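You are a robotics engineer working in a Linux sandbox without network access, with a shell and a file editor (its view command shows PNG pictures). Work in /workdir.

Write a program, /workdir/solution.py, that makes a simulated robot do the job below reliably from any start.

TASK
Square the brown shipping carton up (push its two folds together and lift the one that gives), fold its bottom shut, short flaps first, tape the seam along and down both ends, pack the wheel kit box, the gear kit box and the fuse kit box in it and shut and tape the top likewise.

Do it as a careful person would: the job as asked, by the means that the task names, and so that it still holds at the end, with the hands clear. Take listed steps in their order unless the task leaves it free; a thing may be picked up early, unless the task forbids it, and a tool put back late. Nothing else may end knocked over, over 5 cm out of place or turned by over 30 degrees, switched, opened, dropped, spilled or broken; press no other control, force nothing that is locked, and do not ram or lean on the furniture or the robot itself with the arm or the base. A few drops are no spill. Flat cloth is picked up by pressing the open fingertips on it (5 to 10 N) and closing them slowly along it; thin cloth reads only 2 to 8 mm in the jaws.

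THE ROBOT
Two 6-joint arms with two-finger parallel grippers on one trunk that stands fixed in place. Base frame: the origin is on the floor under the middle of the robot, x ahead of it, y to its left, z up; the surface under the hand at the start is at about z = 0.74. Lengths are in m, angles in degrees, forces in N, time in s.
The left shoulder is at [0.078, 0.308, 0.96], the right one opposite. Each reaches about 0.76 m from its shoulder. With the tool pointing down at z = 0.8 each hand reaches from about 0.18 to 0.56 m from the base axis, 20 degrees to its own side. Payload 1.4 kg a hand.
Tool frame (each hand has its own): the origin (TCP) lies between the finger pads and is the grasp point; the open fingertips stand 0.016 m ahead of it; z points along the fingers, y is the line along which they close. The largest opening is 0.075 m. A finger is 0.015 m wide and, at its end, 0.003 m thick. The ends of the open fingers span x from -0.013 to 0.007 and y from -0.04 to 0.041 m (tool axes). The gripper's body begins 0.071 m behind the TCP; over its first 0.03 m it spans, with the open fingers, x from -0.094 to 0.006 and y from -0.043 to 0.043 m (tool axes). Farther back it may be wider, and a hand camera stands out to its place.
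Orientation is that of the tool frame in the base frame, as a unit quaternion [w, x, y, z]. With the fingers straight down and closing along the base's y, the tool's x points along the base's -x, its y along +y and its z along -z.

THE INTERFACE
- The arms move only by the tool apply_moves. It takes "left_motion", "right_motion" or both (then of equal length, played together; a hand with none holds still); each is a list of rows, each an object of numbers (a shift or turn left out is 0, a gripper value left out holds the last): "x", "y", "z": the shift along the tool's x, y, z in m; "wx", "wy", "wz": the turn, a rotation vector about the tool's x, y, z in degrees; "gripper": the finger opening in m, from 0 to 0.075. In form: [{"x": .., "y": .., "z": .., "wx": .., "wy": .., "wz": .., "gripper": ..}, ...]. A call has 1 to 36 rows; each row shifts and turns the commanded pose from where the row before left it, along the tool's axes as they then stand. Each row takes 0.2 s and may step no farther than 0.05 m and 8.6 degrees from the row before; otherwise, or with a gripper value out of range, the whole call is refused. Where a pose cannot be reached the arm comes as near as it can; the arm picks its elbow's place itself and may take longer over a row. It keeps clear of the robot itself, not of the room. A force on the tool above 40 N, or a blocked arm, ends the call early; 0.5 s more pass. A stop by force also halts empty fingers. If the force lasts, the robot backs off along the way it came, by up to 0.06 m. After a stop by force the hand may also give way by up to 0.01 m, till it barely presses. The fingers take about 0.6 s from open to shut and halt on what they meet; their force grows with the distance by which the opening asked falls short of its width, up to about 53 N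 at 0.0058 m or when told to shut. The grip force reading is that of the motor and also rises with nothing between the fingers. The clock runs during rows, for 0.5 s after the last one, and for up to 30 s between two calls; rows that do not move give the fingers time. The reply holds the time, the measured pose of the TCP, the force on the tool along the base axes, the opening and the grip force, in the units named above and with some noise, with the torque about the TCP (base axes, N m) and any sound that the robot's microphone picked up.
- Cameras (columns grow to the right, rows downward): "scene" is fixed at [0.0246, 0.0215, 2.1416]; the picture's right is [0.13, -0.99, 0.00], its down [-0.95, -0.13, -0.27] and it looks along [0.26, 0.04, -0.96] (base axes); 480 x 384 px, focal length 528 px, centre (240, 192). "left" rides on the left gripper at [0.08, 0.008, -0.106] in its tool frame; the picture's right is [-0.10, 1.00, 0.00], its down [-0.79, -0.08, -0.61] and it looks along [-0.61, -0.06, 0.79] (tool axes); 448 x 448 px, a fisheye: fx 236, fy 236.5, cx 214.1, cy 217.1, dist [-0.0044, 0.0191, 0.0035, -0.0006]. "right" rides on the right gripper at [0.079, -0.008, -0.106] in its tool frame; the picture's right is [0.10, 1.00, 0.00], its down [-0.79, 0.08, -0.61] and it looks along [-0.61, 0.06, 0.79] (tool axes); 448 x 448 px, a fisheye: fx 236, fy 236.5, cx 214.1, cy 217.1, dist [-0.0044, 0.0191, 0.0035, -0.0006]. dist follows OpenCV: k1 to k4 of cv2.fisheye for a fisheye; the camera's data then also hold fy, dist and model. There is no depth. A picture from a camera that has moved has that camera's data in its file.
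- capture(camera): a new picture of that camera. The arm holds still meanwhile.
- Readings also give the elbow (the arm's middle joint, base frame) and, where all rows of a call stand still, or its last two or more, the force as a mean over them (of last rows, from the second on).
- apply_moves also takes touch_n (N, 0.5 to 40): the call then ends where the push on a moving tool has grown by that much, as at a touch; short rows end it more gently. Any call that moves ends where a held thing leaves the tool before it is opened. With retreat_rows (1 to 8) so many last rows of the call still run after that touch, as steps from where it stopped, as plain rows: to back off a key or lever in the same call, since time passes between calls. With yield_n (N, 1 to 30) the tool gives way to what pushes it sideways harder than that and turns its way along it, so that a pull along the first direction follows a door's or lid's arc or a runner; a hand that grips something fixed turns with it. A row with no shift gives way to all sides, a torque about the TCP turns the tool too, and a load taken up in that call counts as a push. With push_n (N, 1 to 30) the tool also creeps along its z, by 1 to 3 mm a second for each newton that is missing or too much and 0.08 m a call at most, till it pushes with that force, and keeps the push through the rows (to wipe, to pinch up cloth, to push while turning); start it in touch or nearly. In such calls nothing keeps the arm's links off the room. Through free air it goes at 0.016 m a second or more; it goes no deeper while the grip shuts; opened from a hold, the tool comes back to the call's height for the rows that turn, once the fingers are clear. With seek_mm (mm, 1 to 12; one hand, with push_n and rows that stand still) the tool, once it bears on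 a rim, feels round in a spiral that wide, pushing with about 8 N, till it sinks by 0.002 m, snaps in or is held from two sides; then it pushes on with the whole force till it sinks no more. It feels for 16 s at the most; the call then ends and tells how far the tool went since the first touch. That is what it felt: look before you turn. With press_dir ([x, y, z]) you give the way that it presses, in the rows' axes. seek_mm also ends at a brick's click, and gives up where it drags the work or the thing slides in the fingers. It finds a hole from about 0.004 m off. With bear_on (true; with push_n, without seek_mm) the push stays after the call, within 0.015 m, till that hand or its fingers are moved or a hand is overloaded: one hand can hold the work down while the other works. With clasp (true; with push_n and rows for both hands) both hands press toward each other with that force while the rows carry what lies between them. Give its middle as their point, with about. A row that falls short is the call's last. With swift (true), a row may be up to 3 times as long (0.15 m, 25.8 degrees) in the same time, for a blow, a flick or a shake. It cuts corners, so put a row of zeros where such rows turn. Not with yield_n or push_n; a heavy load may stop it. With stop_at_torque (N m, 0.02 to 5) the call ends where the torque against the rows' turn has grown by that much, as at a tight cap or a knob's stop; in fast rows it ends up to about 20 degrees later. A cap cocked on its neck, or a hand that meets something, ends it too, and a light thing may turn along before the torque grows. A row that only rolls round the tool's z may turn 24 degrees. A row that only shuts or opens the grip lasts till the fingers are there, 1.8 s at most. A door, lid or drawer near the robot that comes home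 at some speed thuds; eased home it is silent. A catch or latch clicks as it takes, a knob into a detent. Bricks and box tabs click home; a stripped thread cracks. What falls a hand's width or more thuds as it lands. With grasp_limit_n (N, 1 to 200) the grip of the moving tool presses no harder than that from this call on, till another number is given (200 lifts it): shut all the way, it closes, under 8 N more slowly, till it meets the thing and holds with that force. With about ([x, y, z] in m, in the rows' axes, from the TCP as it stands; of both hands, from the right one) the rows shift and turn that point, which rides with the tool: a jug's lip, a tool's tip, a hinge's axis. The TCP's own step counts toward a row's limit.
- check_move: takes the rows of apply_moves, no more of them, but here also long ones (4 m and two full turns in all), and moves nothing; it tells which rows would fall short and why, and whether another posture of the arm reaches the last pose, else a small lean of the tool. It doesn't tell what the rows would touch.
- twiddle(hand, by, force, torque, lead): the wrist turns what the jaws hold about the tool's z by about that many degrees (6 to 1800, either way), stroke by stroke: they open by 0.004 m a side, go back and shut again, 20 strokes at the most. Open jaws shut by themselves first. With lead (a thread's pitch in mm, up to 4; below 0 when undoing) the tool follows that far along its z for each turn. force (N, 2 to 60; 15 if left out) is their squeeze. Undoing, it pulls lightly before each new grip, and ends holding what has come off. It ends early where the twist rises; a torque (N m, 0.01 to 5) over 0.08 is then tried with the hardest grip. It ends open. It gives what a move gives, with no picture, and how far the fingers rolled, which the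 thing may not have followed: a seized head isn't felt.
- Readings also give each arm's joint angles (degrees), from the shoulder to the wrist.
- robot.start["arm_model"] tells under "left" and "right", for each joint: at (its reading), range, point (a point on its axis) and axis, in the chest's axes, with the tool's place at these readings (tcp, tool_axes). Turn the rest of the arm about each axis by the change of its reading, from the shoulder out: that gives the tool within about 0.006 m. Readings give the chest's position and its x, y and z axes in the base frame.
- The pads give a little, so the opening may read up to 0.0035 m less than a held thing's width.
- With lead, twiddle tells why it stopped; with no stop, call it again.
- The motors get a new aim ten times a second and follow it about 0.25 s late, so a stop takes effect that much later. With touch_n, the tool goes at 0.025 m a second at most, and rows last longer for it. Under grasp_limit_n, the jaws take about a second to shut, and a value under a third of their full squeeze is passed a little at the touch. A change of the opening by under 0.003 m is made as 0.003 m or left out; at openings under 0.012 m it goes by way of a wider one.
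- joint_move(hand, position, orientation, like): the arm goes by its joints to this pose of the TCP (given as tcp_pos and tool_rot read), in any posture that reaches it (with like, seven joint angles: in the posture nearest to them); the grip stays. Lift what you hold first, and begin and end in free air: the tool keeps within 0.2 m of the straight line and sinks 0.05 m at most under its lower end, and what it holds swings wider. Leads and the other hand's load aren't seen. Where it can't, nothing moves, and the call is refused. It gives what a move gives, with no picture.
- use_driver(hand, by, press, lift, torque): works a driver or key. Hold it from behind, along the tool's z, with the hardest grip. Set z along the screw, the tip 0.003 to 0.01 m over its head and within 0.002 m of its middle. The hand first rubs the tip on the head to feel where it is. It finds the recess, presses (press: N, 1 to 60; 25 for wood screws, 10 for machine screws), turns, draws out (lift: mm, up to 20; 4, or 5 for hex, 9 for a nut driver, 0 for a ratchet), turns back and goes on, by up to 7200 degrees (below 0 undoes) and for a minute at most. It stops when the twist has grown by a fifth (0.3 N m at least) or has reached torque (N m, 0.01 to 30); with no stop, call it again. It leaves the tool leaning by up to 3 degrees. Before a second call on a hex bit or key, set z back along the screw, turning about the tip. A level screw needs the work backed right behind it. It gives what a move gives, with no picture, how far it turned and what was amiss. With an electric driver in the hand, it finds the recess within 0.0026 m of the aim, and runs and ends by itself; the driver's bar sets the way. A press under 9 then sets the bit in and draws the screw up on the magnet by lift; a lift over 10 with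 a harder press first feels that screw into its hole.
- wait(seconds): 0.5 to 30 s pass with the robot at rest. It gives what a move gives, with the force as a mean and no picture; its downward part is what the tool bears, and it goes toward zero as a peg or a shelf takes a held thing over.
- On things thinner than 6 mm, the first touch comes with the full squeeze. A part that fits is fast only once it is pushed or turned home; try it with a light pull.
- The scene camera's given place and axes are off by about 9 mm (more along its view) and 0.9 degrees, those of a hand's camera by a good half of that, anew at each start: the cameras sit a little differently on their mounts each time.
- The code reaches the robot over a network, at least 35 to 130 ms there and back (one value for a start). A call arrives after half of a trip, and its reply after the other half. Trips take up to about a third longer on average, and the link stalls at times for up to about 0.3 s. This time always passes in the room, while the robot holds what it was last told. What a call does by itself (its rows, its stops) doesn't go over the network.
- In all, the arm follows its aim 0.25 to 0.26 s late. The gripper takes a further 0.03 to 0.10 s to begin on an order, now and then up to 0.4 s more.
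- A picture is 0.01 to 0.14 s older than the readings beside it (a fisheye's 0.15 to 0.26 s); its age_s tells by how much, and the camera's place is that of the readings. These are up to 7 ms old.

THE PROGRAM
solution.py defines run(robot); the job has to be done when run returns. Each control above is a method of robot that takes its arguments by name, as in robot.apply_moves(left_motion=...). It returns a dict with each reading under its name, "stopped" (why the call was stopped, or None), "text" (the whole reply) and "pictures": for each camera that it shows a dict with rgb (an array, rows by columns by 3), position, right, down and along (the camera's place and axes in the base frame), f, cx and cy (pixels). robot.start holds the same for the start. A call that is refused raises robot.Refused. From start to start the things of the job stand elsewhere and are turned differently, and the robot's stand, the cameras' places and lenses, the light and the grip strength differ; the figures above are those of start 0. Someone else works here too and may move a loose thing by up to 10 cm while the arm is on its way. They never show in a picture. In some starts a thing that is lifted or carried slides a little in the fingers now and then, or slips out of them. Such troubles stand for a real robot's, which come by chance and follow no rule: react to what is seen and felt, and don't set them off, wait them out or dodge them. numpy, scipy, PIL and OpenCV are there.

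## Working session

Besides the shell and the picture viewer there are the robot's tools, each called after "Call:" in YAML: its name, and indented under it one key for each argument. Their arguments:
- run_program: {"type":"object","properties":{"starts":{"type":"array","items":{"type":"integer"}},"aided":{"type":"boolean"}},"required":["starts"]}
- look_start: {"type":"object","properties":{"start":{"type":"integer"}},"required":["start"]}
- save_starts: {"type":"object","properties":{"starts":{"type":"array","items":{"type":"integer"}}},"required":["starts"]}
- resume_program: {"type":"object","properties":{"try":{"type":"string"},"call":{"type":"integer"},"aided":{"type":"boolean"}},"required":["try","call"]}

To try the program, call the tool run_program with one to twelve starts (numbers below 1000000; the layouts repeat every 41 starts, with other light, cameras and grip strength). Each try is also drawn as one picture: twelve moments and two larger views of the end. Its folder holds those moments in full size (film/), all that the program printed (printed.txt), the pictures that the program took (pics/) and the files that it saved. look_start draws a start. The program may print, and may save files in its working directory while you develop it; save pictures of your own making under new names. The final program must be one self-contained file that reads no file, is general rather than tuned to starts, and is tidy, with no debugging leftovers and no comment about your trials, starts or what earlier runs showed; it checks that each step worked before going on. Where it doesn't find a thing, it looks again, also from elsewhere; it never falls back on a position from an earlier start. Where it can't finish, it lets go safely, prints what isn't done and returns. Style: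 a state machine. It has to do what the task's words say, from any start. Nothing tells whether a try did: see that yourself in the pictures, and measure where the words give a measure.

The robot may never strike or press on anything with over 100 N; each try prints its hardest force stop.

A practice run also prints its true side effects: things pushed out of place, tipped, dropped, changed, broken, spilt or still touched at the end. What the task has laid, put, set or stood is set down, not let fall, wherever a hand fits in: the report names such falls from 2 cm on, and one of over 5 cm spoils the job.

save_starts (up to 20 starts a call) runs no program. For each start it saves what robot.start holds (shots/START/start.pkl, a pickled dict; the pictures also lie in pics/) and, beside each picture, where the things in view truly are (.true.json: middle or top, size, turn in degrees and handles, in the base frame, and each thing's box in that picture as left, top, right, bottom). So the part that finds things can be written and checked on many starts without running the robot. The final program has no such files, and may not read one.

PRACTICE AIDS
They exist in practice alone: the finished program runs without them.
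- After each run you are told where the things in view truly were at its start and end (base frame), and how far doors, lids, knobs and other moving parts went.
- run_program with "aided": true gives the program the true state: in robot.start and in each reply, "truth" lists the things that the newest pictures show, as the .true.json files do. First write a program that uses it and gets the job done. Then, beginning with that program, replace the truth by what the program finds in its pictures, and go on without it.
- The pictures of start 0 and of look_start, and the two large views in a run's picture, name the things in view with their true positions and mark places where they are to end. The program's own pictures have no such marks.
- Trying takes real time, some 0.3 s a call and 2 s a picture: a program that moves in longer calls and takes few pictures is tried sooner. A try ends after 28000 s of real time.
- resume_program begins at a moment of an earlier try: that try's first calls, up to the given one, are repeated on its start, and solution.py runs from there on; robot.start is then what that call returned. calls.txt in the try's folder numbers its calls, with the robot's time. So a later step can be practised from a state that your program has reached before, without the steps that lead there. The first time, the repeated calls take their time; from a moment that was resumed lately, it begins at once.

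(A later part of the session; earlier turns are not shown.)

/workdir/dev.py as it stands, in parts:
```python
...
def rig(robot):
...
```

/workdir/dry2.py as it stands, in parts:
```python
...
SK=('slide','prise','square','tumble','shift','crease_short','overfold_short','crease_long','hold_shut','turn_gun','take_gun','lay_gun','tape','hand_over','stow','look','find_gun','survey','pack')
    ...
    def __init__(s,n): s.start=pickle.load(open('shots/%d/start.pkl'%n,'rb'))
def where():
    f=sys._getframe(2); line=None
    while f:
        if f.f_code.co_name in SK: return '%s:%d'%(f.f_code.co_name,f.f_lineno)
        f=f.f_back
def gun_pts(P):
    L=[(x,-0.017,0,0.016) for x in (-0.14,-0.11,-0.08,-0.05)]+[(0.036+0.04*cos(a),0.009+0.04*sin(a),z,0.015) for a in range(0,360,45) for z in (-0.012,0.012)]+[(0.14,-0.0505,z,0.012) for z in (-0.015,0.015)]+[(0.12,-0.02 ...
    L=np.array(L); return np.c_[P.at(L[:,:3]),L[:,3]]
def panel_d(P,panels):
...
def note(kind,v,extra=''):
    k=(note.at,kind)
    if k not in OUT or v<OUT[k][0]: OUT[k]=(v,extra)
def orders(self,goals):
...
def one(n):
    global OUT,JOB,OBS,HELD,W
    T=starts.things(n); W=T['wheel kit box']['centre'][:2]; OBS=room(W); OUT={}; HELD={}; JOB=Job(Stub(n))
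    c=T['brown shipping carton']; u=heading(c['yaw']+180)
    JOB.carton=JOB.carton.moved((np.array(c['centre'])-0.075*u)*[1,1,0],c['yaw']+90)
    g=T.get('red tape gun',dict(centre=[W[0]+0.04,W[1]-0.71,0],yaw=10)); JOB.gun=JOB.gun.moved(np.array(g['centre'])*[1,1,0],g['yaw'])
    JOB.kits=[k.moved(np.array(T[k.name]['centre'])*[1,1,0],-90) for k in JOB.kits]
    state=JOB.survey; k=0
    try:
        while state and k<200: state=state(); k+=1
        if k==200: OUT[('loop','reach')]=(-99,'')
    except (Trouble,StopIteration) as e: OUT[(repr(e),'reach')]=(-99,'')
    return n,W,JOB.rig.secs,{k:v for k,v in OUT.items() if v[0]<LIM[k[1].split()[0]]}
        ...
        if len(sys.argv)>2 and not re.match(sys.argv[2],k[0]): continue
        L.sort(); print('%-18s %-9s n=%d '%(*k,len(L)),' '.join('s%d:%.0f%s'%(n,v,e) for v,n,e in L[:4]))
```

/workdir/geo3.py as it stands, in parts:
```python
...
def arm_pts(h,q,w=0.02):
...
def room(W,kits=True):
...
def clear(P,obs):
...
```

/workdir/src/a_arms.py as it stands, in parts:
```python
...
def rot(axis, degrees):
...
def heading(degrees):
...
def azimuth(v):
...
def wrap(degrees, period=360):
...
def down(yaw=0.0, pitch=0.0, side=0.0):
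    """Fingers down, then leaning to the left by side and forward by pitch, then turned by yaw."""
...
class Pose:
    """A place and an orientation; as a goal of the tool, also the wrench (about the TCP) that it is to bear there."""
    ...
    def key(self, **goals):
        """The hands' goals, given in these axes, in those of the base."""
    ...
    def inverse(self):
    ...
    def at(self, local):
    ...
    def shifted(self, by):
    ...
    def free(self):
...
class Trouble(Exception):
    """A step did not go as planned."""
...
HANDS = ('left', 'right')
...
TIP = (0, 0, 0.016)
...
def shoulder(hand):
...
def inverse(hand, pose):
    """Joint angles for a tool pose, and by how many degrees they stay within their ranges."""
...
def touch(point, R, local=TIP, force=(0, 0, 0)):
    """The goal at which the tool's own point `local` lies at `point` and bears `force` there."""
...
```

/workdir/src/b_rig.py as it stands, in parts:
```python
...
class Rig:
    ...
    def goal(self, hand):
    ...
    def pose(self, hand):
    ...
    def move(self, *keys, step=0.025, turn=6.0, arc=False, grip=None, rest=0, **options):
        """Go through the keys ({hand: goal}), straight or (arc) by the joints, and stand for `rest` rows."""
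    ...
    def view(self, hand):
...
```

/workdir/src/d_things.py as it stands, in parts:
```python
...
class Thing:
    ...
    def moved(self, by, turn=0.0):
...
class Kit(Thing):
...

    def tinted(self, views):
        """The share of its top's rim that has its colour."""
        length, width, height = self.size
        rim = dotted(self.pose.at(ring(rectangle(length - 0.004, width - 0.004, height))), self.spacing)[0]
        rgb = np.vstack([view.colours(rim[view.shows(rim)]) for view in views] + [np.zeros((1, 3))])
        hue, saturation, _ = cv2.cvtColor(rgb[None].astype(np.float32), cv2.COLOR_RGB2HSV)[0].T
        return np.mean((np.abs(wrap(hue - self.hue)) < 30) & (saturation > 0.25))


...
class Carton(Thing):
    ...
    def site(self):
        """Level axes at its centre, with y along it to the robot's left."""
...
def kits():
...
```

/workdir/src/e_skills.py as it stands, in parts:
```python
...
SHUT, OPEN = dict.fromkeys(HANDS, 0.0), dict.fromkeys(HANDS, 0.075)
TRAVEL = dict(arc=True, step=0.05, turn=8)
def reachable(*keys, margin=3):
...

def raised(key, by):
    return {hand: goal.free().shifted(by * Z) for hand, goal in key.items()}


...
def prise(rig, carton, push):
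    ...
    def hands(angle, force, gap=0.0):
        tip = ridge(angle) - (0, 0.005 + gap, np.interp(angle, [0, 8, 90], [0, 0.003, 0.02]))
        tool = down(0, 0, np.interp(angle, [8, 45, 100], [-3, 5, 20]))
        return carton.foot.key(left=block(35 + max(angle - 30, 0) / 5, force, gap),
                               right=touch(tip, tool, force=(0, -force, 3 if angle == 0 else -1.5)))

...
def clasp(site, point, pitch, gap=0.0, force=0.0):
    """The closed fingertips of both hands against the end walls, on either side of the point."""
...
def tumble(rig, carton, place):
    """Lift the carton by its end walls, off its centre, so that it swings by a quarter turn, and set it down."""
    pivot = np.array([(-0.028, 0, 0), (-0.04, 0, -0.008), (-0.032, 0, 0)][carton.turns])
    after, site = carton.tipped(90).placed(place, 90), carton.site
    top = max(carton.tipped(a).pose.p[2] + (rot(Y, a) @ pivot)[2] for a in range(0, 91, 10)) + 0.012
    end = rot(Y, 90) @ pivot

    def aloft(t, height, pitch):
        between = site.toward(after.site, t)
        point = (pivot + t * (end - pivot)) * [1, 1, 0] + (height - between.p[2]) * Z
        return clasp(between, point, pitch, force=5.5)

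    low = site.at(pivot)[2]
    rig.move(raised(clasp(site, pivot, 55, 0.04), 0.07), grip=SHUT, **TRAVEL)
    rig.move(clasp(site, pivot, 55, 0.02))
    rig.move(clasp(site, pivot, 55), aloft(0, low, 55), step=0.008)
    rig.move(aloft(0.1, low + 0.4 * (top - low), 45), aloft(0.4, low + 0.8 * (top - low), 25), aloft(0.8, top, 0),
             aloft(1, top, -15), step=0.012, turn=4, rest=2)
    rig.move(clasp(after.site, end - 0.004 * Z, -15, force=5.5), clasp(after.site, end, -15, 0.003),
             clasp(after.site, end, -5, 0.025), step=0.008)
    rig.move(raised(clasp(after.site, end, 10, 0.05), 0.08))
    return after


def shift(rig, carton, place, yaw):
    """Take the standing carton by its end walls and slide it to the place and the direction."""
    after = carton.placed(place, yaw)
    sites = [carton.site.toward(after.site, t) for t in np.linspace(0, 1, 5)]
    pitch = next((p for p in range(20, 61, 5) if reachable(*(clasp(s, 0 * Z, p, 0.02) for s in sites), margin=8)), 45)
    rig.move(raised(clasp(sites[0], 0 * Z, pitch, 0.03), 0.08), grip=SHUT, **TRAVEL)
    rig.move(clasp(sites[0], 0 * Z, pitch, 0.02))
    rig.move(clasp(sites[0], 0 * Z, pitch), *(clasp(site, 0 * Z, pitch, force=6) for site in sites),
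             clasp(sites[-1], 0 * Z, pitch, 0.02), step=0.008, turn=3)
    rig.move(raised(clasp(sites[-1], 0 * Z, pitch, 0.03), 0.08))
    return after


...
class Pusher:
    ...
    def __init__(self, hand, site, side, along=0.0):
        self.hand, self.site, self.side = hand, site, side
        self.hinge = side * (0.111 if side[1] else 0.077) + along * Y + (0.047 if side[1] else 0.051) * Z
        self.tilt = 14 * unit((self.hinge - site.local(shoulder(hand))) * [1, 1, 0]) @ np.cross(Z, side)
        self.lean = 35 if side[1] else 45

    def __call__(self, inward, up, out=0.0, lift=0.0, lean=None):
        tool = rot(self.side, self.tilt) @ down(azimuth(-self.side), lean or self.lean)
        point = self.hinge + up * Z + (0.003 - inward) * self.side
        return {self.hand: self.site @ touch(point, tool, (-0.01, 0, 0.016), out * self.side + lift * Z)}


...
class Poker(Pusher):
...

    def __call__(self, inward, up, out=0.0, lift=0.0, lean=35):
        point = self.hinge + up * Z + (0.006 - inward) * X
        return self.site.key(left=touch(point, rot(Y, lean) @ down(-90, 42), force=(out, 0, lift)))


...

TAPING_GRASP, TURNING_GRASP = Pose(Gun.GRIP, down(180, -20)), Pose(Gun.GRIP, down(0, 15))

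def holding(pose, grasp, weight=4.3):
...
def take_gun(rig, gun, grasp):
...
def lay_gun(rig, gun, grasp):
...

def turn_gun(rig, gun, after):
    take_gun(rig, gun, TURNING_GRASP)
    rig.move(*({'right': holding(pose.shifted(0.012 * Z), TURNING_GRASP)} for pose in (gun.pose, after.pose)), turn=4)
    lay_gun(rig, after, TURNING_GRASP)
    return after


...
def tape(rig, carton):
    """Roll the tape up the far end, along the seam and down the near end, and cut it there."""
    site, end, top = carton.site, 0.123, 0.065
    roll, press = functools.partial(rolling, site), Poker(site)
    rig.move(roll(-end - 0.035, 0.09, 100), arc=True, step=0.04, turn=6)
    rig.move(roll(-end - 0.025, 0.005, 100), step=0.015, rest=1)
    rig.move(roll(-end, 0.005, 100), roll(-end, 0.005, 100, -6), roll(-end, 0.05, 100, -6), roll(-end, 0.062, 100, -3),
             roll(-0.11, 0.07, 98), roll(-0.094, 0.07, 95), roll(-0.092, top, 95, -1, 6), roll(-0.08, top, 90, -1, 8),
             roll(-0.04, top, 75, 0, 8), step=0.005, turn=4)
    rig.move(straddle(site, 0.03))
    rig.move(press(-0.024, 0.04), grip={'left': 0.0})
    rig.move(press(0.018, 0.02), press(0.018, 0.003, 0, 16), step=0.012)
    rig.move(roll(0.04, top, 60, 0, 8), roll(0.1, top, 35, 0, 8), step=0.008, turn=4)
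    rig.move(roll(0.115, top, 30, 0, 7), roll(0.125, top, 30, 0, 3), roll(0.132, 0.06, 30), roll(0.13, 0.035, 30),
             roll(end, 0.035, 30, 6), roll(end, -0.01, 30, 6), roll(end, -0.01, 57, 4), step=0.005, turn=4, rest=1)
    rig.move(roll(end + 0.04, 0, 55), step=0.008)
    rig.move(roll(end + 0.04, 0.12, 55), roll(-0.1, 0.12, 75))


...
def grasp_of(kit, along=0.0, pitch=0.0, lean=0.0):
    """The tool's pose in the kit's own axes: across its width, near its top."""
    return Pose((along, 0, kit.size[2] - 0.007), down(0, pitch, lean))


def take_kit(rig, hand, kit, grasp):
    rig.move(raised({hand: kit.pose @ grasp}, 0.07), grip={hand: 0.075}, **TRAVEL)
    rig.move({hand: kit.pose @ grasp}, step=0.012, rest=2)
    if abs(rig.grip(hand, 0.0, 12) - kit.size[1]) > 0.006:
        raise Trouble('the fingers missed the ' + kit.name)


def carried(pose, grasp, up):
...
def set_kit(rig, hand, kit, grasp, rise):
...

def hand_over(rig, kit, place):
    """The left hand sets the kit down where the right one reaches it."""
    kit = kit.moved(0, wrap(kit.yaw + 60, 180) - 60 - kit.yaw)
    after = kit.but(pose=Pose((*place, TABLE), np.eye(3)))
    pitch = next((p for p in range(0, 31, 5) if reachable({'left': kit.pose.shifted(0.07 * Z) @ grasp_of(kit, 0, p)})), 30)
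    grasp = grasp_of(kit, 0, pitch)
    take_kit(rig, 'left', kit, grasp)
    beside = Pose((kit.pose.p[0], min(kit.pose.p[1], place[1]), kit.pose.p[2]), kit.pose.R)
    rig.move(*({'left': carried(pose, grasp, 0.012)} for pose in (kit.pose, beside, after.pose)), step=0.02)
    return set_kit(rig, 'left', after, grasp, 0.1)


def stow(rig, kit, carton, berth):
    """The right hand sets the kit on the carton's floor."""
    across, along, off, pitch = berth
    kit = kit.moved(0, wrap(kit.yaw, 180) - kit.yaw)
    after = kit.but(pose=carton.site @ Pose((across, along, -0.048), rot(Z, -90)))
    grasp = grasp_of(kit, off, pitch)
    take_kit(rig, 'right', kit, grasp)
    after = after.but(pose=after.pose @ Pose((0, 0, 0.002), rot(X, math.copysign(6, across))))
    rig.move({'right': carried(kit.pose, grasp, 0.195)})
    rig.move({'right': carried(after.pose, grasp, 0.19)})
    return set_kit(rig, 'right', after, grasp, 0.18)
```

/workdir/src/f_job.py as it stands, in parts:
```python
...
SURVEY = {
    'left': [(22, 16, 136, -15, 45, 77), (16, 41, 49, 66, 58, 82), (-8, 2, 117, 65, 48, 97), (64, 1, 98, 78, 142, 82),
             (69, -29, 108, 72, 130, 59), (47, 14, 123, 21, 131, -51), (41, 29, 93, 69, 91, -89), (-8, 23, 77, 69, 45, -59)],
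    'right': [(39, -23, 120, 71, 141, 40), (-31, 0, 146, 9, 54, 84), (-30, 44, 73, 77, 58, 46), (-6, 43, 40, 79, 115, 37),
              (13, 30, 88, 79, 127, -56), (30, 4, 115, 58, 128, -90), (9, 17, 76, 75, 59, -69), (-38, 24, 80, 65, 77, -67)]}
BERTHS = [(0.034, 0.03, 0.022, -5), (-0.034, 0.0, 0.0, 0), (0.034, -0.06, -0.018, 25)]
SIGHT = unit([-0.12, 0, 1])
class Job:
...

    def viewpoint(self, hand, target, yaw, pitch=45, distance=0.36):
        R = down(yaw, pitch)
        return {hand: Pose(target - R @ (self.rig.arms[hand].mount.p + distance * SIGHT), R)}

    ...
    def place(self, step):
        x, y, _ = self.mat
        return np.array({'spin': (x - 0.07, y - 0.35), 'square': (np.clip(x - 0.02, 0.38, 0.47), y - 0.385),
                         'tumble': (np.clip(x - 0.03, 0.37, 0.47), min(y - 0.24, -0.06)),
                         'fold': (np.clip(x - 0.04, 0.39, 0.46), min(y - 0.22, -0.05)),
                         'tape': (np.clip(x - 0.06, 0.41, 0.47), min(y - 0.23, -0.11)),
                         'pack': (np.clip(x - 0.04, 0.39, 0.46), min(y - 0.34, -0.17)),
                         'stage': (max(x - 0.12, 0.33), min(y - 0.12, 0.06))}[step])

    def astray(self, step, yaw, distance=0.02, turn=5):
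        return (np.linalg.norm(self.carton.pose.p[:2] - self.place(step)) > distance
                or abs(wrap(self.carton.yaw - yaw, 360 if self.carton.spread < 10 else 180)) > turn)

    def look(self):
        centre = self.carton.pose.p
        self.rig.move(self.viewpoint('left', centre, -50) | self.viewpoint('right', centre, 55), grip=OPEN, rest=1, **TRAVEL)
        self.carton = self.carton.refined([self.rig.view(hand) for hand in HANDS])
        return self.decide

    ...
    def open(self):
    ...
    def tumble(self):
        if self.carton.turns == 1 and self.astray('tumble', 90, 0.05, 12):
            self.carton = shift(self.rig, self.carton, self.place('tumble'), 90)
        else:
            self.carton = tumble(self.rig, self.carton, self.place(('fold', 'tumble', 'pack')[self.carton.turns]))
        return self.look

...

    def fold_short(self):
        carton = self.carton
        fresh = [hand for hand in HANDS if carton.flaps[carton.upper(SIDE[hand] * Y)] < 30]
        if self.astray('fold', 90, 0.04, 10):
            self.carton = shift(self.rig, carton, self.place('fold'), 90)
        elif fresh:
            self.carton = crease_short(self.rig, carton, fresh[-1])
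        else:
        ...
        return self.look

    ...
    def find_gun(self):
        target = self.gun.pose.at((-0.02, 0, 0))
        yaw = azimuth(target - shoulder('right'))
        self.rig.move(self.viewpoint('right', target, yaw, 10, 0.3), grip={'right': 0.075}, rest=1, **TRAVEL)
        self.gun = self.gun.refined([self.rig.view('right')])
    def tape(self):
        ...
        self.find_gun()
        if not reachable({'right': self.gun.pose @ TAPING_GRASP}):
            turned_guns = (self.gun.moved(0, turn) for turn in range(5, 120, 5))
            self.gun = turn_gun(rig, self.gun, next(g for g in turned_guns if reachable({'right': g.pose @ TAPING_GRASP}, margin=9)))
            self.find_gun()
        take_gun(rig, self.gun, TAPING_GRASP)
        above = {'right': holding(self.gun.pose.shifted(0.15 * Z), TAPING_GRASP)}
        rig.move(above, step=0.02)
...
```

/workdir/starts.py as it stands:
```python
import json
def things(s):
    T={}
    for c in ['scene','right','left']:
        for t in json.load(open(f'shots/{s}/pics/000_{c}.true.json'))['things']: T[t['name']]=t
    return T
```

```bash
cd /workdir
python3 - <<'E'
import starts,json
out={}
for n in range(40):
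    T={}
    for m in (n,n+41,n+82):
        try: T={**starts.things(m),**T}
        except Exception: pass
    c=T.get('brown shipping carton'); b=T.get('brown shipping carton back wall'); g=T.get('red tape gun')
    print(n,T['wheel kit box']['centre'][:2],c and (c['centre'][:2],c['yaw']),b and (b['centre'][:2],b['axis']),g and (g['centre'][:2],g['yaw'])) if not c or not g else 0
E
```

```text
0 [0.425, 0.135] ([0.444, -0.206], -105.0) ([0.406, -0.351], [-0.97, 0.26, 0.0]) None
2 [0.525, 0.085] ([0.503, -0.281], -78.0) ([0.535, -0.428], [-0.98, -0.21, 0.0]) None
3 [0.475, 0.185] ([0.446, -0.193], -76.0) ([0.481, -0.339], [-0.97, -0.23, 0.0]) None
4 [0.475, 0.135] ([0.508, -0.215], -91.0) ([0.506, -0.365], [-1.0, 0.01, 0.0]) None
5 [0.475, 0.235] ([0.512, -0.101], -81.0) ([0.535, -0.25], [-0.99, -0.15, 0.0]) None
6 [0.375, 0.235] ([0.35, -0.13], -76.0) ([0.385, -0.275], [-0.97, -0.23, 0.0]) None
7 [0.425, 0.235] ([0.381, -0.137], -95.0) ([0.367, -0.286], [-1.0, 0.09, 0.0]) None
8 [0.525, 0.235] ([0.517, -0.105], -82.0) ([0.537, -0.254], [-0.99, -0.13, 0.0]) None
9 [0.425, 0.185] ([0.402, -0.155], -96.0) ([0.388, -0.304], [-1.0, 0.1, 0.0]) None
10 [0.475, 0.285] ([0.517, -0.09], -79.0) ([0.544, -0.238], [-0.98, -0.19, 0.0]) None
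11 [0.475, 0.135] ([0.438, -0.206], -85.0) ([0.45, -0.355], [-1.0, -0.08, 0.0]) None
12 [0.425, 0.285] ([0.4, -0.076], -100.0) ([0.375, -0.224], [-0.99, 0.17, 0.0]) None
13 [0.525, 0.185] ([0.521, -0.167], -91.0) ([0.519, -0.317], [-1.0, 0.01, 0.0]) None
14 [0.475, 0.085] ([0.462, -0.256], -98.0) ([0.44, -0.404], [-0.99, 0.14, 0.0]) None
15 [0.525, 0.235] ([0.525, -0.11], -90.0) ([0.525, -0.26], [-1.0, 0.0, 0.0]) None
16 [0.425, 0.235] ([0.396, -0.136], -106.0) ([0.353, -0.28], [-0.96, 0.28, 0.0]) None
17 [0.475, 0.185] ([0.485, -0.179], -81.0) ([0.508, -0.327], [-0.99, -0.16, 0.0]) None
18 [0.525, 0.185] ([0.523, -0.147], -87.0) ([0.532, -0.297], [-1.0, -0.06, 0.0]) None
19 [0.575, 0.135] ([0.541, -0.23], -100.0) ([0.514, -0.377], [-0.98, 0.18, 0.0]) None
20 [0.475, 0.185] ([0.486, -0.192], -89.0) ([0.49, -0.342], [-1.0, -0.03, 0.0]) None
21 [0.475, 0.285] ([0.473, -0.085], -76.0) ([0.508, -0.23], [-0.97, -0.23, 0.0]) None
22 [0.425, 0.235] ([0.397, -0.137], -76.0) ([0.432, -0.282], [-0.97, -0.24, 0.0]) None
23 [0.475, 0.085] ([0.435, -0.259], -73.0) ([0.478, -0.403], [-0.96, -0.29, 0.0]) None
24 [0.525, 0.135] ([0.527, -0.215], -96.0) ([0.511, -0.364], [-0.99, 0.11, 0.0]) None
25 [0.475, 0.185] ([0.421, -0.17], -84.0) ([0.437, -0.319], [-0.99, -0.1, 0.0]) None
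26 [0.475, 0.135] ([0.49, -0.225], -76.0) ([0.526, -0.37], [-0.97, -0.24, 0.0]) None
27 [0.425, 0.285] ([0.396, -0.071], -87.0) ([0.403, -0.221], [-1.0, -0.05, 0.0]) None
28 [0.475, 0.085] None ([0.454, -0.127], [1.0, -0.08, 0.0]) None
29 [0.475, 0.135] ([0.471, -0.208], -94.0) ([0.462, -0.358], [-1.0, 0.06, 0.0]) None
30 [0.475, 0.185] ([0.488, -0.156], -80.0) ([0.514, -0.303], [-0.98, -0.18, 0.0]) None
31 [0.425, 0.185] ([0.461, -0.184], -75.0) ([0.5, -0.328], [-0.97, -0.26, 0.0]) None
32 [0.425, 0.185] ([0.425, -0.16], -90.0) ([0.425, -0.31], [-1.0, 0.0, 0.0]) None
33 [0.525, 0.235] ([0.488, -0.14], -70.0) ([0.54, -0.28], [-0.94, -0.34, 0.0]) None
34 [0.525, 0.135] ([0.484, -0.206], -67.0) ([0.544, -0.344], [-0.92, -0.4, 0.0]) None
35 [0.425, 0.235] ([0.377, -0.128], -81.0) ([0.401, -0.276], [-0.99, -0.16, 0.0]) None
36 [0.475, 0.135] ([0.454, -0.232], -84.0) ([0.47, -0.382], [-0.99, -0.11, 0.0]) None
37 [0.475, 0.185] ([0.517, -0.184], -99.0) ([0.492, -0.332], [-0.99, 0.16, 0.0]) None
38 [0.475, 0.235] ([0.493, -0.099], -86.0) ([0.504, -0.249], [-1.0, -0.08, 0.0]) None
39 [0.375, 0.285] ([0.375, -0.06], -90.0) ([0.375, -0.21], [-1.0, 0.0, 0.0]) None
```

```bash
cd /workdir && python3 - <<'E'
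s=open('dry2.py').read()
s=s.replace("""c=T['brown shipping carton']; u=heading(c['yaw']+180)
    JOB.carton=JOB.carton.moved((np.array(c['centre'])-0.075*u)*[1,1,0],c['yaw']+90)""","""c=T['brown shipping carton back wall']; u=rot(Z,-90)@c['axis']; rnd=np.random.default_rng(n)
    JOB.carton=JOB.carton.moved((np.array(c['centre'])+0.075*u)*[1,1,0],azimuth(u)-90)""")
s=s.replace("dict(centre=[W[0]+0.04,W[1]-0.71,0],yaw=10)","dict(centre=[W[0]+rnd.uniform(0,0.08),W[1]-rnd.uniform(0.69,0.74),0],yaw=rnd.uniform(-5,25))")
open('dry2.py','w').write(s)
E
export OMP_NUM_THREADS=1; time python3 dry2.py 32,6,14,19,2,28,25,8; grep -c '' src/e_skills.py
```

```text
secs 204.3999999999997 728.8000000000036
look:60            reach r   n=8  s6:-15J4 s32:-15J4 s2:-12J4 s28:-11J3
look:60            carton l  n=5  s8:1 s28:1 s25:1 s6:2
look:60            carton r  n=5  s8:-2 s25:-2 s6:-2 s32:-2
shift:133          reach r   n=5  s6:-19J4 s32:-19J4 s8:-15J3 s28:-10J4
shift:134          reach r   n=5  s8:-15J3 s6:-9J4 s32:-9J4 s28:-3J4
shift:137          reach r   n=8  s6:-19J4 s32:-19J4 s2:-16J4 s8:-15J3
crease_long:211    room r    n=4  s6:1slab s32:1slab s28:3slab s25:3slab
crease_long:212    room r    n=4  s6:-9slab s32:-9slab s28:-5slab s25:-4slab
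crease_long:213    room r    n=4  s6:-7slab s32:-7slab s28:-3slab s25:-3slab
tape:278           room r    n=5  s6:-16slab s32:-16slab s25:-11slab s28:-11slab
tape:153           guncarton n=4  s6:-6 s32:-1 s25:4 s8:9
hand_over:320      reach l   n=4  s8:-44len s28:-31len s25:-15J3 s32:-15J3
stow:330           carton r  n=5  s28:-5 s8:-1 s25:-1 s32:-0
stow:330           arms      n=5  s32:9 s6:10 s28:10 s25:10
stow:332           reach r   n=5  s8:-74len s25:-40len s6:-24len s32:-24len
stow:332           arms      n=5  s8:9 s32:9 s6:9 s28:9
stow:333           reach r   n=5  s8:-64len s25:-30len s6:-18J4 s32:-18J4
stow:334           carton r  n=5  s28:0 s6:0 s32:0 s8:0
survey:61          room l    n=3  s28:-1board s14:-0board s2:0board
prise:71           reach r   n=4  s2:-15J3 s14:-6J4 s28:-6J4 s19:-1J4
tumble:120         reach r   n=6  s28:-21J4 s2:-20J4 s8:-11J4 s19:-11J4
tumble:122         reach r   n=6  s28:-19J4 s2:-17J4 s8:-9J4 s19:-9J4
crease_long:211    reach l   n=6  s2:-44len s19:-41len s8:-37len s14:-15J3
find_gun:138       reach r   n=6  s19:-133len s28:-110len s2:-96len s14:-94len
StopIteration()    reach     n=3  s2:-99 s14:-99 s19:-99
look:60            reach l   n=3  s2:-15J3 s19:-8J3 s8:-8J3
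crease_long:212    reach l   n=3  s2:-34len s19:-32len s8:-27len
crease_long:213    reach l   n=3  s2:-31len s19:-28len s8:-24len
slide:42           reach l   n=1  s2:-13J3
tumble:120         reach l   n=3  s2:-15J3 s28:-15J3 s8:-11J3
tumble:122         reach l   n=3  s2:-15J3 s28:-15J3 s8:-5J3
tumble:124         reach r   n=1  s28:-1J4
take_gun:238       reach r   n=3  s28:-15J3 s8:-13J3 s25:-11J3
take_gun:239       reach r   n=1  s28:-15J3
tape:151           reach r   n=1  s28:-20len
tape:269           reach r   n=1  s28:-13J3
tape:153           reach r   n=1  s28:-20len
lay_gun:245        reach r   n=1  s28:-15J3
lay_gun:247        reach r   n=2  s28:-15J3 s8:-7J3
pack:103           reach l   n=2  s8:-15J3 s28:-15J3
hand_over:318      reach l   n=2  s8:-34len s28:-15J3
hand_over:318      room l    n=3  s8:-6bench s28:-5bench s25:8bench
hand_over:320      room l    n=2  s8:-6bench s28:-5bench
stow:330           reach r   n=2  s8:-37len s25:-15J3
tape:275           reach l   n=1  s8:-0J3
tape:277           gunleft   n=1  s8:0
tape:278           gunleft   n=1  s8:-2
tape:278           arms      n=1  s8:7
tape:281           gunleft   n=1  s8:5
334
real	0m18.553s
user	0m31.668s
sys	0m0.091s
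```

```bash
cd /workdir && python3 - <<'E'
s=open('src/e_skills.py').read()
def rep(a,b):
    global s
    assert a in s, a
    s=s.replace(a,b)
rep("""def raised(key, by):
    return {hand: goal.free().shifted(by * Z) for hand, goal in key.items()}
""","""def eased(hand, goal, about=None):
    \"\"\"The goal, leant about the fingertips (or that point) toward the shoulder as far as the arm needs to reach it.\"\"\"
    about = goal.at(TIP) if about is None else about
    axis = np.cross(about - shoulder(hand), Z)
    leant = (Pose(about, rot(axis, angle)) @ goal.shifted(-about) for angle in range(0, 61, 3))
    return next((pose for pose in leant if reachable({hand: pose}, margin=5)), goal)


def raised(key, by):
    return {hand: eased(hand, goal.free().shifted(by * Z)) for hand, goal in key.items()}
""")
rep("tool = down(0, 0, np.interp(angle, [8, 45, 100], [-3, 5, 20]))","tool = down(0, 15, np.interp(angle, [8, 45, 100], [-3, 5, 20]))")
rep("""    pitch = next((p for p in range(20, 61, 5) if reachable(*(clasp(s, 0 * Z, p, 0.02) for s in sites), margin=8)), 45)
    rig.move(raised(clasp(sites[0], 0 * Z, pitch, 0.03), 0.08), grip=SHUT, **TRAVEL)
    rig.move(clasp(sites[0], 0 * Z, pitch, 0.02))
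    rig.move(clasp(sites[0], 0 * Z, pitch), *(clasp(site, 0 * Z, pitch, force=6) for site in sites),
             clasp(sites[-1], 0 * Z, pitch, 0.02), step=0.008, turn=3)
    rig.move(raised(clasp(sites[-1], 0 * Z, pitch, 0.03), 0.08))
""","""
    def ease(hand, pitch):
        return min(15, *(inverse(hand, clasp(site, 0 * Z, pitch, 0.02)[hand])[1] for site in sites))

    pitches = {hand: max(range(10, 71, 5), key=functools.partial(ease, hand)) for hand in HANDS}

    def hands(site, gap=0.0, force=0.0):
        return {hand: clasp(site, 0 * Z, pitch, gap, force)[hand] for hand, pitch in pitches.items()}

    rig.move(raised(hands(sites[0], 0.035), 0.08), grip=SHUT, **TRAVEL)
    rig.move(hands(sites[0], 0.02))
    rig.move(hands(sites[0]), *(hands(site, force=6) for site in sites), hands(sites[-1], 0.02), step=0.008, turn=3)
    rig.move(raised(hands(sites[-1], 0.035), 0.08))
""")
rep("        self.lean = 35 if side[1] else 45\n","")
rep("out=0.0, lift=0.0, lean=None):","out=0.0, lift=0.0, lean=35):")
rep("lean or self.lean","lean")
rep("""    kit = kit.moved(0, wrap(kit.yaw + 60, 180) - 60 - kit.yaw)
    after = kit.but(pose=Pose((*place, TABLE), np.eye(3)))
    pitch = next((p for p in range(0, 31, 5) if reachable({'left': kit.pose.shifted(0.07 * Z) @ grasp_of(kit, 0, p)})), 30)
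    grasp = grasp_of(kit, 0, pitch)
    take_kit(rig, 'left', kit, grasp)
""","""    after = kit.but(pose=Pose((*place, TABLE), np.eye(3)))
    for lean, pitch, turn in itertools.product(range(0, 36, 3), (0, 8, 15), (0, 180)):
        way = kit.moved(0, turn)
        side = math.copysign(1, way.pose.R[1, 0])
        grasp = grasp_of(kit, 0, -side * pitch, -side * lean)
        if reachable(*({'left': pose.shifted(0.015 * Z) @ grasp} for pose in (way.pose, after.pose))):
            break
    else:
        raise Trouble('the %s is out of reach' % kit.name)
    kit = way
    take_kit(rig, 'left', kit, grasp)
""")
rep("""    return Pose((along, 0, kit.size[2] - 0.007), down(0, pitch, lean))""","""    return touch((along, 0, kit.size[2] - 0.022), down(0, pitch, lean))""")
rep("""    rig.move({'right': carried(kit.pose, grasp, 0.195)})
    rig.move({'right': carried(after.pose, grasp, 0.19)})
""","""    rig.move(*({'right': eased('right', carried(pose, grasp, 0.2))} for pose in (kit.pose, after.pose)))
    rig.move({'right': carried(after.pose, grasp, 0.14)}, step=0.015)
""")
open('src/e_skills.py','w').write(s)
s=open('src/f_job.py').read()
rep("return {hand: Pose(target - R @ (self.rig.arms[hand].mount.p + distance * SIGHT), R)}","return {hand: eased(hand, Pose(target - R @ (self.rig.arms[hand].mount.p + distance * SIGHT), R), target)}")
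rep("""'tape': (np.clip(x - 0.06, 0.41, 0.47), min(y - 0.23, -0.11)),
                         'pack': (np.clip(x - 0.04, 0.39, 0.46), min(y - 0.34, -0.17)),
                         'stage': (max(x - 0.12, 0.33), min(y - 0.12, 0.06))}[step])""","""'tape': (np.clip(x - 0.12, 0.43, 0.445), min(y - 0.225, -0.1)),
                         'pack': (np.clip(x - 0.08, 0.39, 0.45), max(y - 0.41, -0.23)),
                         'stage': (max(x - 0.14, 0.33), max(y - 0.22, -0.04)),
                         'gun': (max(x - 0.07, 0.42), y - 0.69)}[step])""")
rep("""        if not reachable({'right': self.gun.pose @ TAPING_GRASP}):
            turned_guns = (self.gun.moved(0, turn) for turn in range(5, 120, 5))
            self.gun = turn_gun(rig, self.gun, next(g for g in turned_guns if reachable({'right': g.pose @ TAPING_GRASP}, margin=9)))
""","""        if not handy(self.gun, 3):
            way = np.r_[self.place('gun') - self.gun.pose.p[:2], 0]
            guns = (self.gun.moved(t * way, turn) for t in (0, 0.5, 1) for turn in range(0, 80 - round(self.gun.yaw), 5))
            self.gun = turn_gun(rig, self.gun, next(gun for gun in guns if handy(gun, 9)))
""")
rep("above = {'right': holding(self.gun.pose.shifted(0.15 * Z), TAPING_GRASP)}","above = {'right': eased('right', holding(self.gun.pose.shifted(0.15 * Z), TAPING_GRASP))}")
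open('src/f_job.py','w').write(s)
s=open('src/e_skills.py').read()
rep("TAPING_GRASP, TURNING_GRASP = Pose(Gun.GRIP, down(180, -20)), Pose(Gun.GRIP, down(0, 15))","TAPING_GRASP = Pose(Gun.GRIP, down(180, -20))")
rep("""def turn_gun(rig, gun, after):
    take_gun(rig, gun, TURNING_GRASP)
    rig.move(*({'right': holding(pose.shifted(0.012 * Z), TURNING_GRASP)} for pose in (gun.pose, after.pose)), turn=4)
    lay_gun(rig, after, TURNING_GRASP)
""","""def handy(gun, margin):
    \"\"\"Whether the gun lies so that the right hand can take it for taping.\"\"\"
    return reachable(*({'right': gun.pose.shifted(up * Z) @ TAPING_GRASP} for up in (0, 0.04)), margin=margin)


def turn_gun(rig, gun, after):
    over = [pose.shifted(0.012 * Z) for pose in (gun.pose, after.pose)]
    grasps = [Pose(Gun.GRIP, down(0, pitch)) for pitch in range(10, 51, 5)]
    grasp = next((g for g in grasps if reachable(*({'right': pose @ g} for pose in over), margin=8)), grasps[-1])
    take_gun(rig, gun, grasp)
    rig.move(*({'right': holding(pose, grasp)} for pose in over), step=0.015, turn=4)
    lay_gun(rig, after, grasp)
""")
open('src/e_skills.py','w').write(s)
E
export OMP_NUM_THREADS=1; time python3 dry2.py 32,6,14,19,2,28,25,8,39,10
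```

```text
secs 690.400000000004 741.4000000000041
look:61            carton l  n=10  s19:-4 s8:-4 s10:-4 s28:-4
look:61            carton r  n=10  s39:-1 s32:-1 s6:-1 s25:-1
tumble:128         reach r   n=8  s2:-28J4 s19:-24J4 s14:-11J4 s28:-11J4
tumble:130         reach r   n=7  s2:-22J4 s19:-21J4 s14:-10J4 s28:-10J4
tape:300           room r    n=10  s2:-0slab s6:-0slab s8:-0slab s10:-0slab
tape:300           arms      n=7  s19:6 s6:11 s8:11 s10:11
tape:155           guncarton n=6  s39:-12 s6:-8 s32:-5 s25:1
hand_over:348      reach l   n=8  s32:-62len s19:-60len s25:-53len s10:-47len
hand_over:348      carton l  n=10  s2:-15 s8:-10 s25:-8 s19:-4
stow:358           room r    n=3  s32:5slab s39:5slab s6:5slab
stow:358           carton r  n=10  s19:-5 s2:-5 s8:-5 s39:-5
stow:358           arms      n=10  s39:9 s14:9 s2:9 s32:9
stow:360           room r    n=3  s32:5slab s6:5slab s39:5slab
stow:360           arms      n=10  s39:9 s19:9 s14:9 s2:9
stow:362           carton r  n=10  s39:-1 s2:1 s6:1 s10:1
survey:61          room l    n=3  s28:-1board s14:-0board s2:0board
look:61            reach l   n=4  s19:-8J3 s14:-8J3 s28:-8J3 s2:-8J3
crease_long:227    reach l   n=4  s2:-15J3 s14:-15J3 s19:-15J3 s28:-15J3
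tumble:128         reach l   n=3  s2:-15J3 s19:-15J3 s8:2J4
tumble:130         reach l   n=2  s2:-15J3 s19:-15J3
stow:358           reach r   n=1  s19:-2J3
stow:360           reach r   n=2  s39:-2J6 s10:-2J6
stow:361           reach r   n=2  s39:-2J6 s10:-2J6
stow:362           reach r   n=2  s39:-2J6 s10:-2J6
real	0m23.648s
user	0m45.546s
sys	0m0.101s
```

```bash
cd /workdir && python3 - <<'E'
s=open('dry2.py').read()
s=s.replace("""    if k not in OUT or v<OUT[k][0]: OUT[k]=(v,extra)""","""    if k not in OUT or v<OUT[k][0]: OUT[k]=(v,extra+'/t%d'%JOB.carton.turns)""")
s=s.replace("""def where():
    f=sys._getframe(2); line=None
    while f:
        if f.f_code.co_name in SK: return '%s:%d'%(f.f_code.co_name,f.f_lineno)
        f=f.f_back""","""def where():
    f=sys._getframe(2)
    while f:
        if f.f_code.co_name in SK:
            name='%s:%d'%(f.f_code.co_name,f.f_lineno)
            if f.f_code.co_name=='look': return name+'<'+where.last
            where.last=f.f_code.co_name; return name
        f=f.f_back""").replace("'%-18s %-9s","'%-24s %-9s")
open('dry2.py','w').write(s)
E
export OMP_NUM_THREADS=1; python3 dry2.py 32,19,2,39 'look|tumble|hand_over|crease'; sed -n '126,131p;227p;300p;348p;358,362p' src/e_skills.py
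```

```text
secs 691.2000000000041 708.800000000004
tumble:128               reach r   n=3  s2:-28J4/t1 s19:-24J4/t2 s32:-1J4/t2
tumble:130               reach r   n=3  s2:-22J4/t1 s19:-21J4/t2 s32:0J4/t2
look:61<shift            carton l  n=4  s19:-4/t3 s2:-4/t3 s32:-4/t3 s39:-4/t3
look:61<shift            carton r  n=4  s39:-1/t3 s32:-1/t3 s19:0/t3 s2:2/t3
hand_over:348            reach l   n=3  s32:-62len/t3 s19:-60len/t3 s2:-34len/t3
hand_over:348            carton l  n=4  s2:-15/t3 s19:-4/t3 s39:-3/t3 s32:-3/t3
look:61<hand_over        carton l  n=4  s19:-4/t3 s2:-2/t3 s39:2/t3 s32:3/t3
tumble:128               reach l   n=2  s2:-15J3/t0 s19:-15J3/t2
tumble:130               reach l   n=2  s2:-15J3/t0 s19:-15J3/t2
crease_long:227          reach l   n=2  s2:-15J3/t1 s19:-15J3/t1
look:61<crease_long      reach l   n=2  s19:-8J3/t1 s2:-8J3/t1
    rig.move(clasp(site, pivot, 55, 0.02))
    rig.move(clasp(site, pivot, 55), aloft(0, low, 55), step=0.008)
    rig.move(aloft(0.1, low + 0.4 * (top - low), 45), aloft(0.4, low + 0.8 * (top - low), 25), aloft(0.8, top, 0),
             aloft(1, top, -15), step=0.012, turn=4, rest=2)
    rig.move(clasp(after.site, end - 0.004 * Z, -15, force=5.5), clasp(after.site, end, -15, 0.003),
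             clasp(after.site, end, -5, 0.025), step=0.008)
    rig.move(push(-0.02, 0.11) | brace(-0.035, 0.07))
    rig.move(roll(0.115, top, 30, 0, 7), roll(0.125, top, 30, 0, 3), roll(0.132, 0.06, 30), roll(0.13, 0.035, 30),
    rig.move(*({'left': carried(pose, grasp, 0.012)} for pose in (kit.pose, beside, after.pose)), step=0.02)
    take_kit(rig, 'right', kit, grasp)
    after = after.but(pose=after.pose @ Pose((0, 0, 0.002), rot(X, math.copysign(6, across))))
    rig.move(*({'right': eased('right', carried(pose, grasp, 0.2))} for pose in (kit.pose, after.pose)))
    rig.move({'right': carried(after.pose, grasp, 0.14)}, step=0.015)
    return set_kit(rig, 'right', after, grasp, 0.18)
```

```bash
cd /workdir && cat > ed.py <<'E'
class F:
    def __init__(s,name): s.n='/workdir/'+name; s.s=open(s.n).read()
    def rep(s,a,b):
        assert s.s.count(a)>=1, 'missing: '+a
        s.s=s.s.replace(a,b); open(s.n,'w').write(s.s); return s
    def cut(s,a,b,new):
        i=s.s.index(a); j=s.s.index(b,i+1) if b else len(s.s); s.s=s.s[:i]+new+s.s[j:]; open(s.n,'w').write(s.s); return s
E
python3 - <<'E'
from ed import F
f=F('src/e_skills.py')
f.rep("raised(hands(sites[0], 0.035), 0.08)","raised(hands(sites[0], 0.035), 0.13)").rep("raised(hands(sites[-1], 0.035), 0.08)","raised(hands(sites[-1], 0.035), 0.13)")
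f.rep("rig.move(push(-0.02, 0.11) | brace(-0.035, 0.07))","rig.move(raised(push(-0.01, 0.07) | brace(-0.03, 0.06), 0.04))")
f.rep("roll(-0.1, 0.12, 75))","roll(-0.1, 0.12, 75), roll(-0.18, 0.15, 90))")
f.rep("rig.move(roll(-end - 0.035, 0.09, 100), arc=True","rig.move(roll(-0.18, 0.15, 90), arc=True").rep("rig.move(roll(-end - 0.025, 0.005, 100), step=0.015","rig.move(roll(-end - 0.03, 0.07, 100), roll(-end - 0.025, 0.005, 100), step=0.015")
f.rep("""    low = site.at(pivot)[2]
""","""    low = site.at(pivot)[2]
    last = next((pitch for pitch in range(-15, 15, 3) if reachable(aloft(1, top, pitch))), 15)
    first = min(last + 70, 62)
""")
f.cut("    rig.move(raised(clasp(site, pivot, 55, 0.04)","def shift","""    rig.move(raised(clasp(site, pivot, first, 0.04), 0.1), grip=SHUT, **TRAVEL)
    rig.move(clasp(site, pivot, first, 0.02))
    rig.move(clasp(site, pivot, first), aloft(0, low, first), step=0.008)
    rig.move(*(aloft(t, low + rise * (top - low), first + roll * (last - first))
               for t, rise, roll in ((0.1, 0.4, 0.15), (0.5, 0.8, 0.45), (0.9, 1, 0.8), (1, 1, 1))), step=0.012, turn=4, rest=2)
    rig.move(clasp(after.site, end - 0.004 * Z, last, force=5.5), clasp(after.site, end, last, 0.003),
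             clasp(after.site, end, last + 10, 0.025), step=0.008)
    rig.move(raised(clasp(after.site, end, 20, 0.05), 0.1))
    return after


""")
f.cut("def hand_over",None,'''def hand_over(rig, kit, place):
    """The left hand sets the kit down where the right one reaches it."""
    kit = kit.moved(0, wrap(kit.yaw + 90, 180) - 90 - kit.yaw)
    after = kit.but(pose=Pose((*place, TABLE), rot(Z, -90)))
    beside = Pose((kit.pose.p[0], min(kit.pose.p[1], place[1] + 0.1), kit.pose.p[2]), after.pose.R)
    grasps = (grasp_of(kit, 0, pitch, lean) for lean in range(0, 40, 3) for pitch in (8, 16))
    grasp = next((g for g in grasps if reachable(*({'left': carried(pose, g, 0.015)} for pose in (kit.pose, beside)))), None)
    if grasp is None:
        raise Trouble('the %s is out of reach' % kit.name)
    take_kit(rig, 'left', kit, grasp)
    rig.move(*({'left': carried(pose, grasp, 0.012)} for pose in (kit.pose, beside, after.pose.shifted(0.008 * Z))), step=0.02)
    return set_kit(rig, 'left', after, grasp, 0.15)


def stow(rig, kit, carton, berth):
    """The right hand sets the kit on the carton's floor."""
    across, along, off, pitch = berth
    kit = kit.moved(0, wrap(kit.yaw - 90, 180) + 90 - kit.yaw)
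    after = kit.but(pose=carton.site @ Pose((across, along, -0.047), rot(Y, -math.copysign(6, across)) @ rot(Z, 90)))
    grasp = grasp_of(kit, off, pitch)
    take_kit(rig, 'right', kit, grasp)
    rig.move(*({'right': eased('right', carried(pose, grasp, 0.2))} for pose in (kit.pose, after.pose)))
    rig.move({'right': carried(after.pose, grasp, 0.14)}, step=0.015)
    return set_kit(rig, 'right', after, grasp, 0.18)
''')
f.rep("rig.move(raised({hand: kit.pose @ grasp}, 0.07), grip={hand: 0.075}, **TRAVEL)\n    rig.move({hand: kit.pose @ grasp}, step=0.012, rest=2)","rig.move(raised({hand: kit.pose @ grasp}, 0.15), grip={hand: 0.075}, **TRAVEL)\n    rig.move(raised({hand: kit.pose @ grasp}, 0.04))\n    rig.move({hand: kit.pose @ grasp}, step=0.012, rest=2)")
f=F('src/f_job.py')
f.rep("BERTHS = [(0.034, 0.03, 0.022, -5), (-0.034, 0.0, 0.0, 0), (0.034, -0.06, -0.018, 25)]","BERTHS = [(0.034, -0.03, 0.022, -3), (-0.034, 0.0, 0.0, 0), (0.034, 0.06, -0.018, 25)]")
f.cut("        x, y, _ = self.mat","    def astray","""        x, y, _ = self.mat
        near, right = max(x - 0.135, 0.39), max(y - 0.44, -0.28)
        return np.array({'spin': (x - 0.07, y - 0.35), 'square': (near, y - 0.385), 'fold': (near, min(y - 0.22, -0.05)),
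                         'tape': (max(near, 0.435), min(y - 0.225, -0.1)), 'pack': (near, right),
                         'stage': (max(x - 0.155, 0.31), right + 0.235), 'gun': (max(x - 0.07, 0.42), y - 0.69)}[step])

""")
f.cut("        if self.carton.turns == 1 and self.astray('tumble'","    def fold_short","""        if self.carton.turns == 1 and self.astray('fold', 90, 0.06, 12):
            self.carton = shift(self.rig, self.carton, self.place('fold'), 90)
        else:
            self.carton = tumble(self.rig, self.carton, self.place('fold'))
        return self.look

    def pack(self):
        kit = self.kits[self.packed]
        if self.astray('pack', 90, 0.03, 8):
            self.carton = shift(self.rig, self.carton, self.place('pack'), 90)
        elif np.linalg.norm(kit.pose.p[:2] - self.place('stage')) > 0.04:
            self.rig.move(self.viewpoint('left', kit.pose.p, -20, 20, 0.3), grip=OPEN, rest=1, **TRAVEL)
            kit = kit.refined([self.rig.view('left')])
            self.kits[self.packed] = hand_over(self.rig, kit, self.place('stage'))
        else:
            self.rig.move(PARK | self.viewpoint('right', kit.pose.p, 60, 15, 0.34), grip=OPEN, rest=1, **TRAVEL)
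            kit = kit.refined([self.rig.view('right')])
            self.kits[self.packed] = stow(self.rig, kit, self.carton, BERTHS[self.packed])
            self.packed += 1
        return self.look

""")
f.rep("SIGHT = ","PARK = {'left': Pose((0.3, 0.42, 1.03), down(0, 20))}\nSIGHT = ")
f.rep("        centre = self.carton.pose.p\n","        centre = self.carton.pose.p * [1, 1, 0] + max(self.carton.pose.p[2], 0.83) * Z\n")
E
export OMP_NUM_THREADS=1; time python3 dry2.py 32,6,14,19,2,28,25,8,39,10
```

```text
secs 719.2000000000036 768.2000000000041
shift:151                reach r   n=5  s2:-2J4/t3 s14:-2J4/t3 s28:-2J4/t3 s25:1J4/t3
look:59<shift            reach r   n=5  s2:-3J4/t3 s14:-3J4/t3 s28:-3J4/t3 s25:1J4/t3
tape:302                 room r    n=10  s6:4slab/t3 s8:4slab/t3 s10:4slab/t3 s25:4slab/t3
tape:302                 arms      n=7  s19:7/t1 s6:9/t1 s8:9/t1 s10:9/t1
look:59<hand_over        reach r   n=5  s2:-3J4/t3 s14:-3J4/t3 s28:-3J4/t3 s25:1J4/t3
stow:357                 carton r  n=10  s39:-18/t3 s6:-18/t3 s32:-18/t3 s25:-15/t3
stow:358                 carton r  n=10  s39:-18/t3 s6:-18/t3 s32:-18/t3 s14:-15/t3
stow:360                 carton r  n=10  s6:1/t3 s8:1/t3 s2:1/t3 s14:1/t3
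look:59<stow             reach r   n=5  s2:-3J4/t3 s14:-3J4/t3 s28:-3J4/t3 s25:1J4/t3
survey:64                room l    n=3  s28:-1board/t0 s14:-0board/t0 s2:0board/t0
look:59<survey           reach r   n=1  s14:-5J4/t0
slide:50                 reach r   n=1  s14:-1J4/t0
look:59<slide            reach r   n=3  s2:-6J4/t0 s28:-6J4/t0 s14:-6J4/t0
prise:74                 reach r   n=3  s2:0J4/t0 s28:0J4/t0 s14:0J4/t0
look:59<prise            reach r   n=3  s2:-3J4/t0 s14:-3J4/t0 s28:-3J4/t0
square:94                reach r   n=3  s2:-1J4/t0 s14:-1J4/t0 s28:-1J4/t0
pack:108                 reach r   n=3  s2:-1J4/t3 s28:-1J4/t3 s14:-1J4/t3
real	0m27.847s
user	0m53.834s
sys	0m0.076s
```

```bash
cd /workdir && python3 - <<'E'
from ed import F
f=F('src/f_job.py')
f.rep("""    def viewpoint(self, hand, target, yaw, pitch=45, distance=0.36):
        R = down(yaw, pitch)""","""    def viewpoint(self, hand, target, turn=0, pitch=45, distance=0.36):
        R = down(azimuth(target - shoulder(hand)) + turn, pitch)""")
f.rep("self.viewpoint('left', centre, -50) | self.viewpoint('right', centre, 55)","self.viewpoint('left', centre) | self.viewpoint('right', centre, 25)")
f.rep("kit.pose.p, -20, 20, 0.3)","kit.pose.p, 0, 20, 0.3)").rep("kit.pose.p, 60, 15, 0.34)","kit.pose.p, 0, 15, 0.34)")
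f.rep("""        yaw = azimuth(target - shoulder('right'))
""","").rep("target, yaw, 10, 0.3)","target, 0, 10, 0.3)")
f.rep("'stage': (max(x - 0.155, 0.31), right + 0.235)","'stage': (max(x - 0.155, 0.31), right + (0.225, 0.23, 0.28)[self.packed % 3])")
f.rep("(0.034, 0.06, -0.018, 25)","(0.034, 0.058, -0.023, 18)")
f.rep("elif np.linalg.norm(kit.pose.p[:2] - self.place('stage')) > 0.04:","elif not reachable({'right': carried(kit.headed(90).pose, grasp_of(kit, *BERTHS[self.packed][2:]), 0.015)}):")
f=F('src/e_skills.py')
f.rep("kit = kit.moved(0, wrap(kit.yaw + 90, 180) - 90 - kit.yaw)","kit = kit.headed(-90)").rep("kit = kit.moved(0, wrap(kit.yaw - 90, 180) + 90 - kit.yaw)","kit = kit.headed(90)")
f=F('src/d_things.py')
f.rep("    def tinted(self","""    def headed(self, yaw):
        \"\"\"The same box, with that of its ends in front which is nearer to this direction.\"\"\"
        return self.moved(0, 180) if abs(wrap(self.yaw - yaw)) > 90 else self

    def tinted(self""")
E
export OMP_NUM_THREADS=1; time python3 dry2.py all
python3 - <<'E'
import glob
for _f in sorted(glob.glob('src/?_*.py')): exec(open(_f).read())
exec(open('geo3.py').read())
Q=[(-24.4,5.9,94.9,79.9,90.5,-23.9)]+SURVEY['left']
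for a,b in zip(Q,Q[1:]):
    print(b,min(clear(arm_pts('left',np.array(a)+t*(np.array(b)-a),0.075),room(W)) for t in np.linspace(0,1,15) for W in ((0.475,0.085),(0.525,0.085),(0.425,0.135),(0.375,0.235))))
E
```

```text
secs 695.4000000000032 746.6000000000034
tape:302                 room r    n=40  s0:4slab/t3 s1:4slab/t3 s3:4slab/t3 s4:4slab/t3
tape:302                 arms      n=36  s19:7/t1 s0:9/t1 s1:9/t1 s3:9/t1
stow:357                 room r    n=14  s1:3kits/t3 s9:3kits/t3 s14:3kits/t3 s23:3kits/t3
stow:360                 carton r  n=40  s35:1/t3 s6:1/t3 s7:1/t3 s16:1/t3
survey:64                room l    n=8  s28:-1board/t0 s14:-0board/t0 s23:-0board/t0 s2:0board/t0
(22, 16, 136, -15, 45, 77) (np.float64(-0.00935687188638001), 'board')
(16, 41, 49, 66, 58, 82) (np.float64(0.06568075938835635), 'board')
(-8, 2, 117, 65, 48, 97) (np.float64(0.09246209179313808), 'leaflet')
(64, 1, 98, 78, 142, 82) (np.float64(0.07890531836454648), 'mast')
(69, -29, 108, 72, 130, 59) (np.float64(0.047699687492938264), 'mast')
(47, 14, 123, 21, 131, -51) (np.float64(0.07196447867895717), 'mast')
(41, 29, 93, 69, 91, -89) (np.float64(0.06452489942607154), 'kits')
(-8, 23, 77, 69, 45, -59) (np.float64(0.06380118416736535), 'board')
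real	1m44.272s
user	3m25.548s
sys	0m0.142s
```

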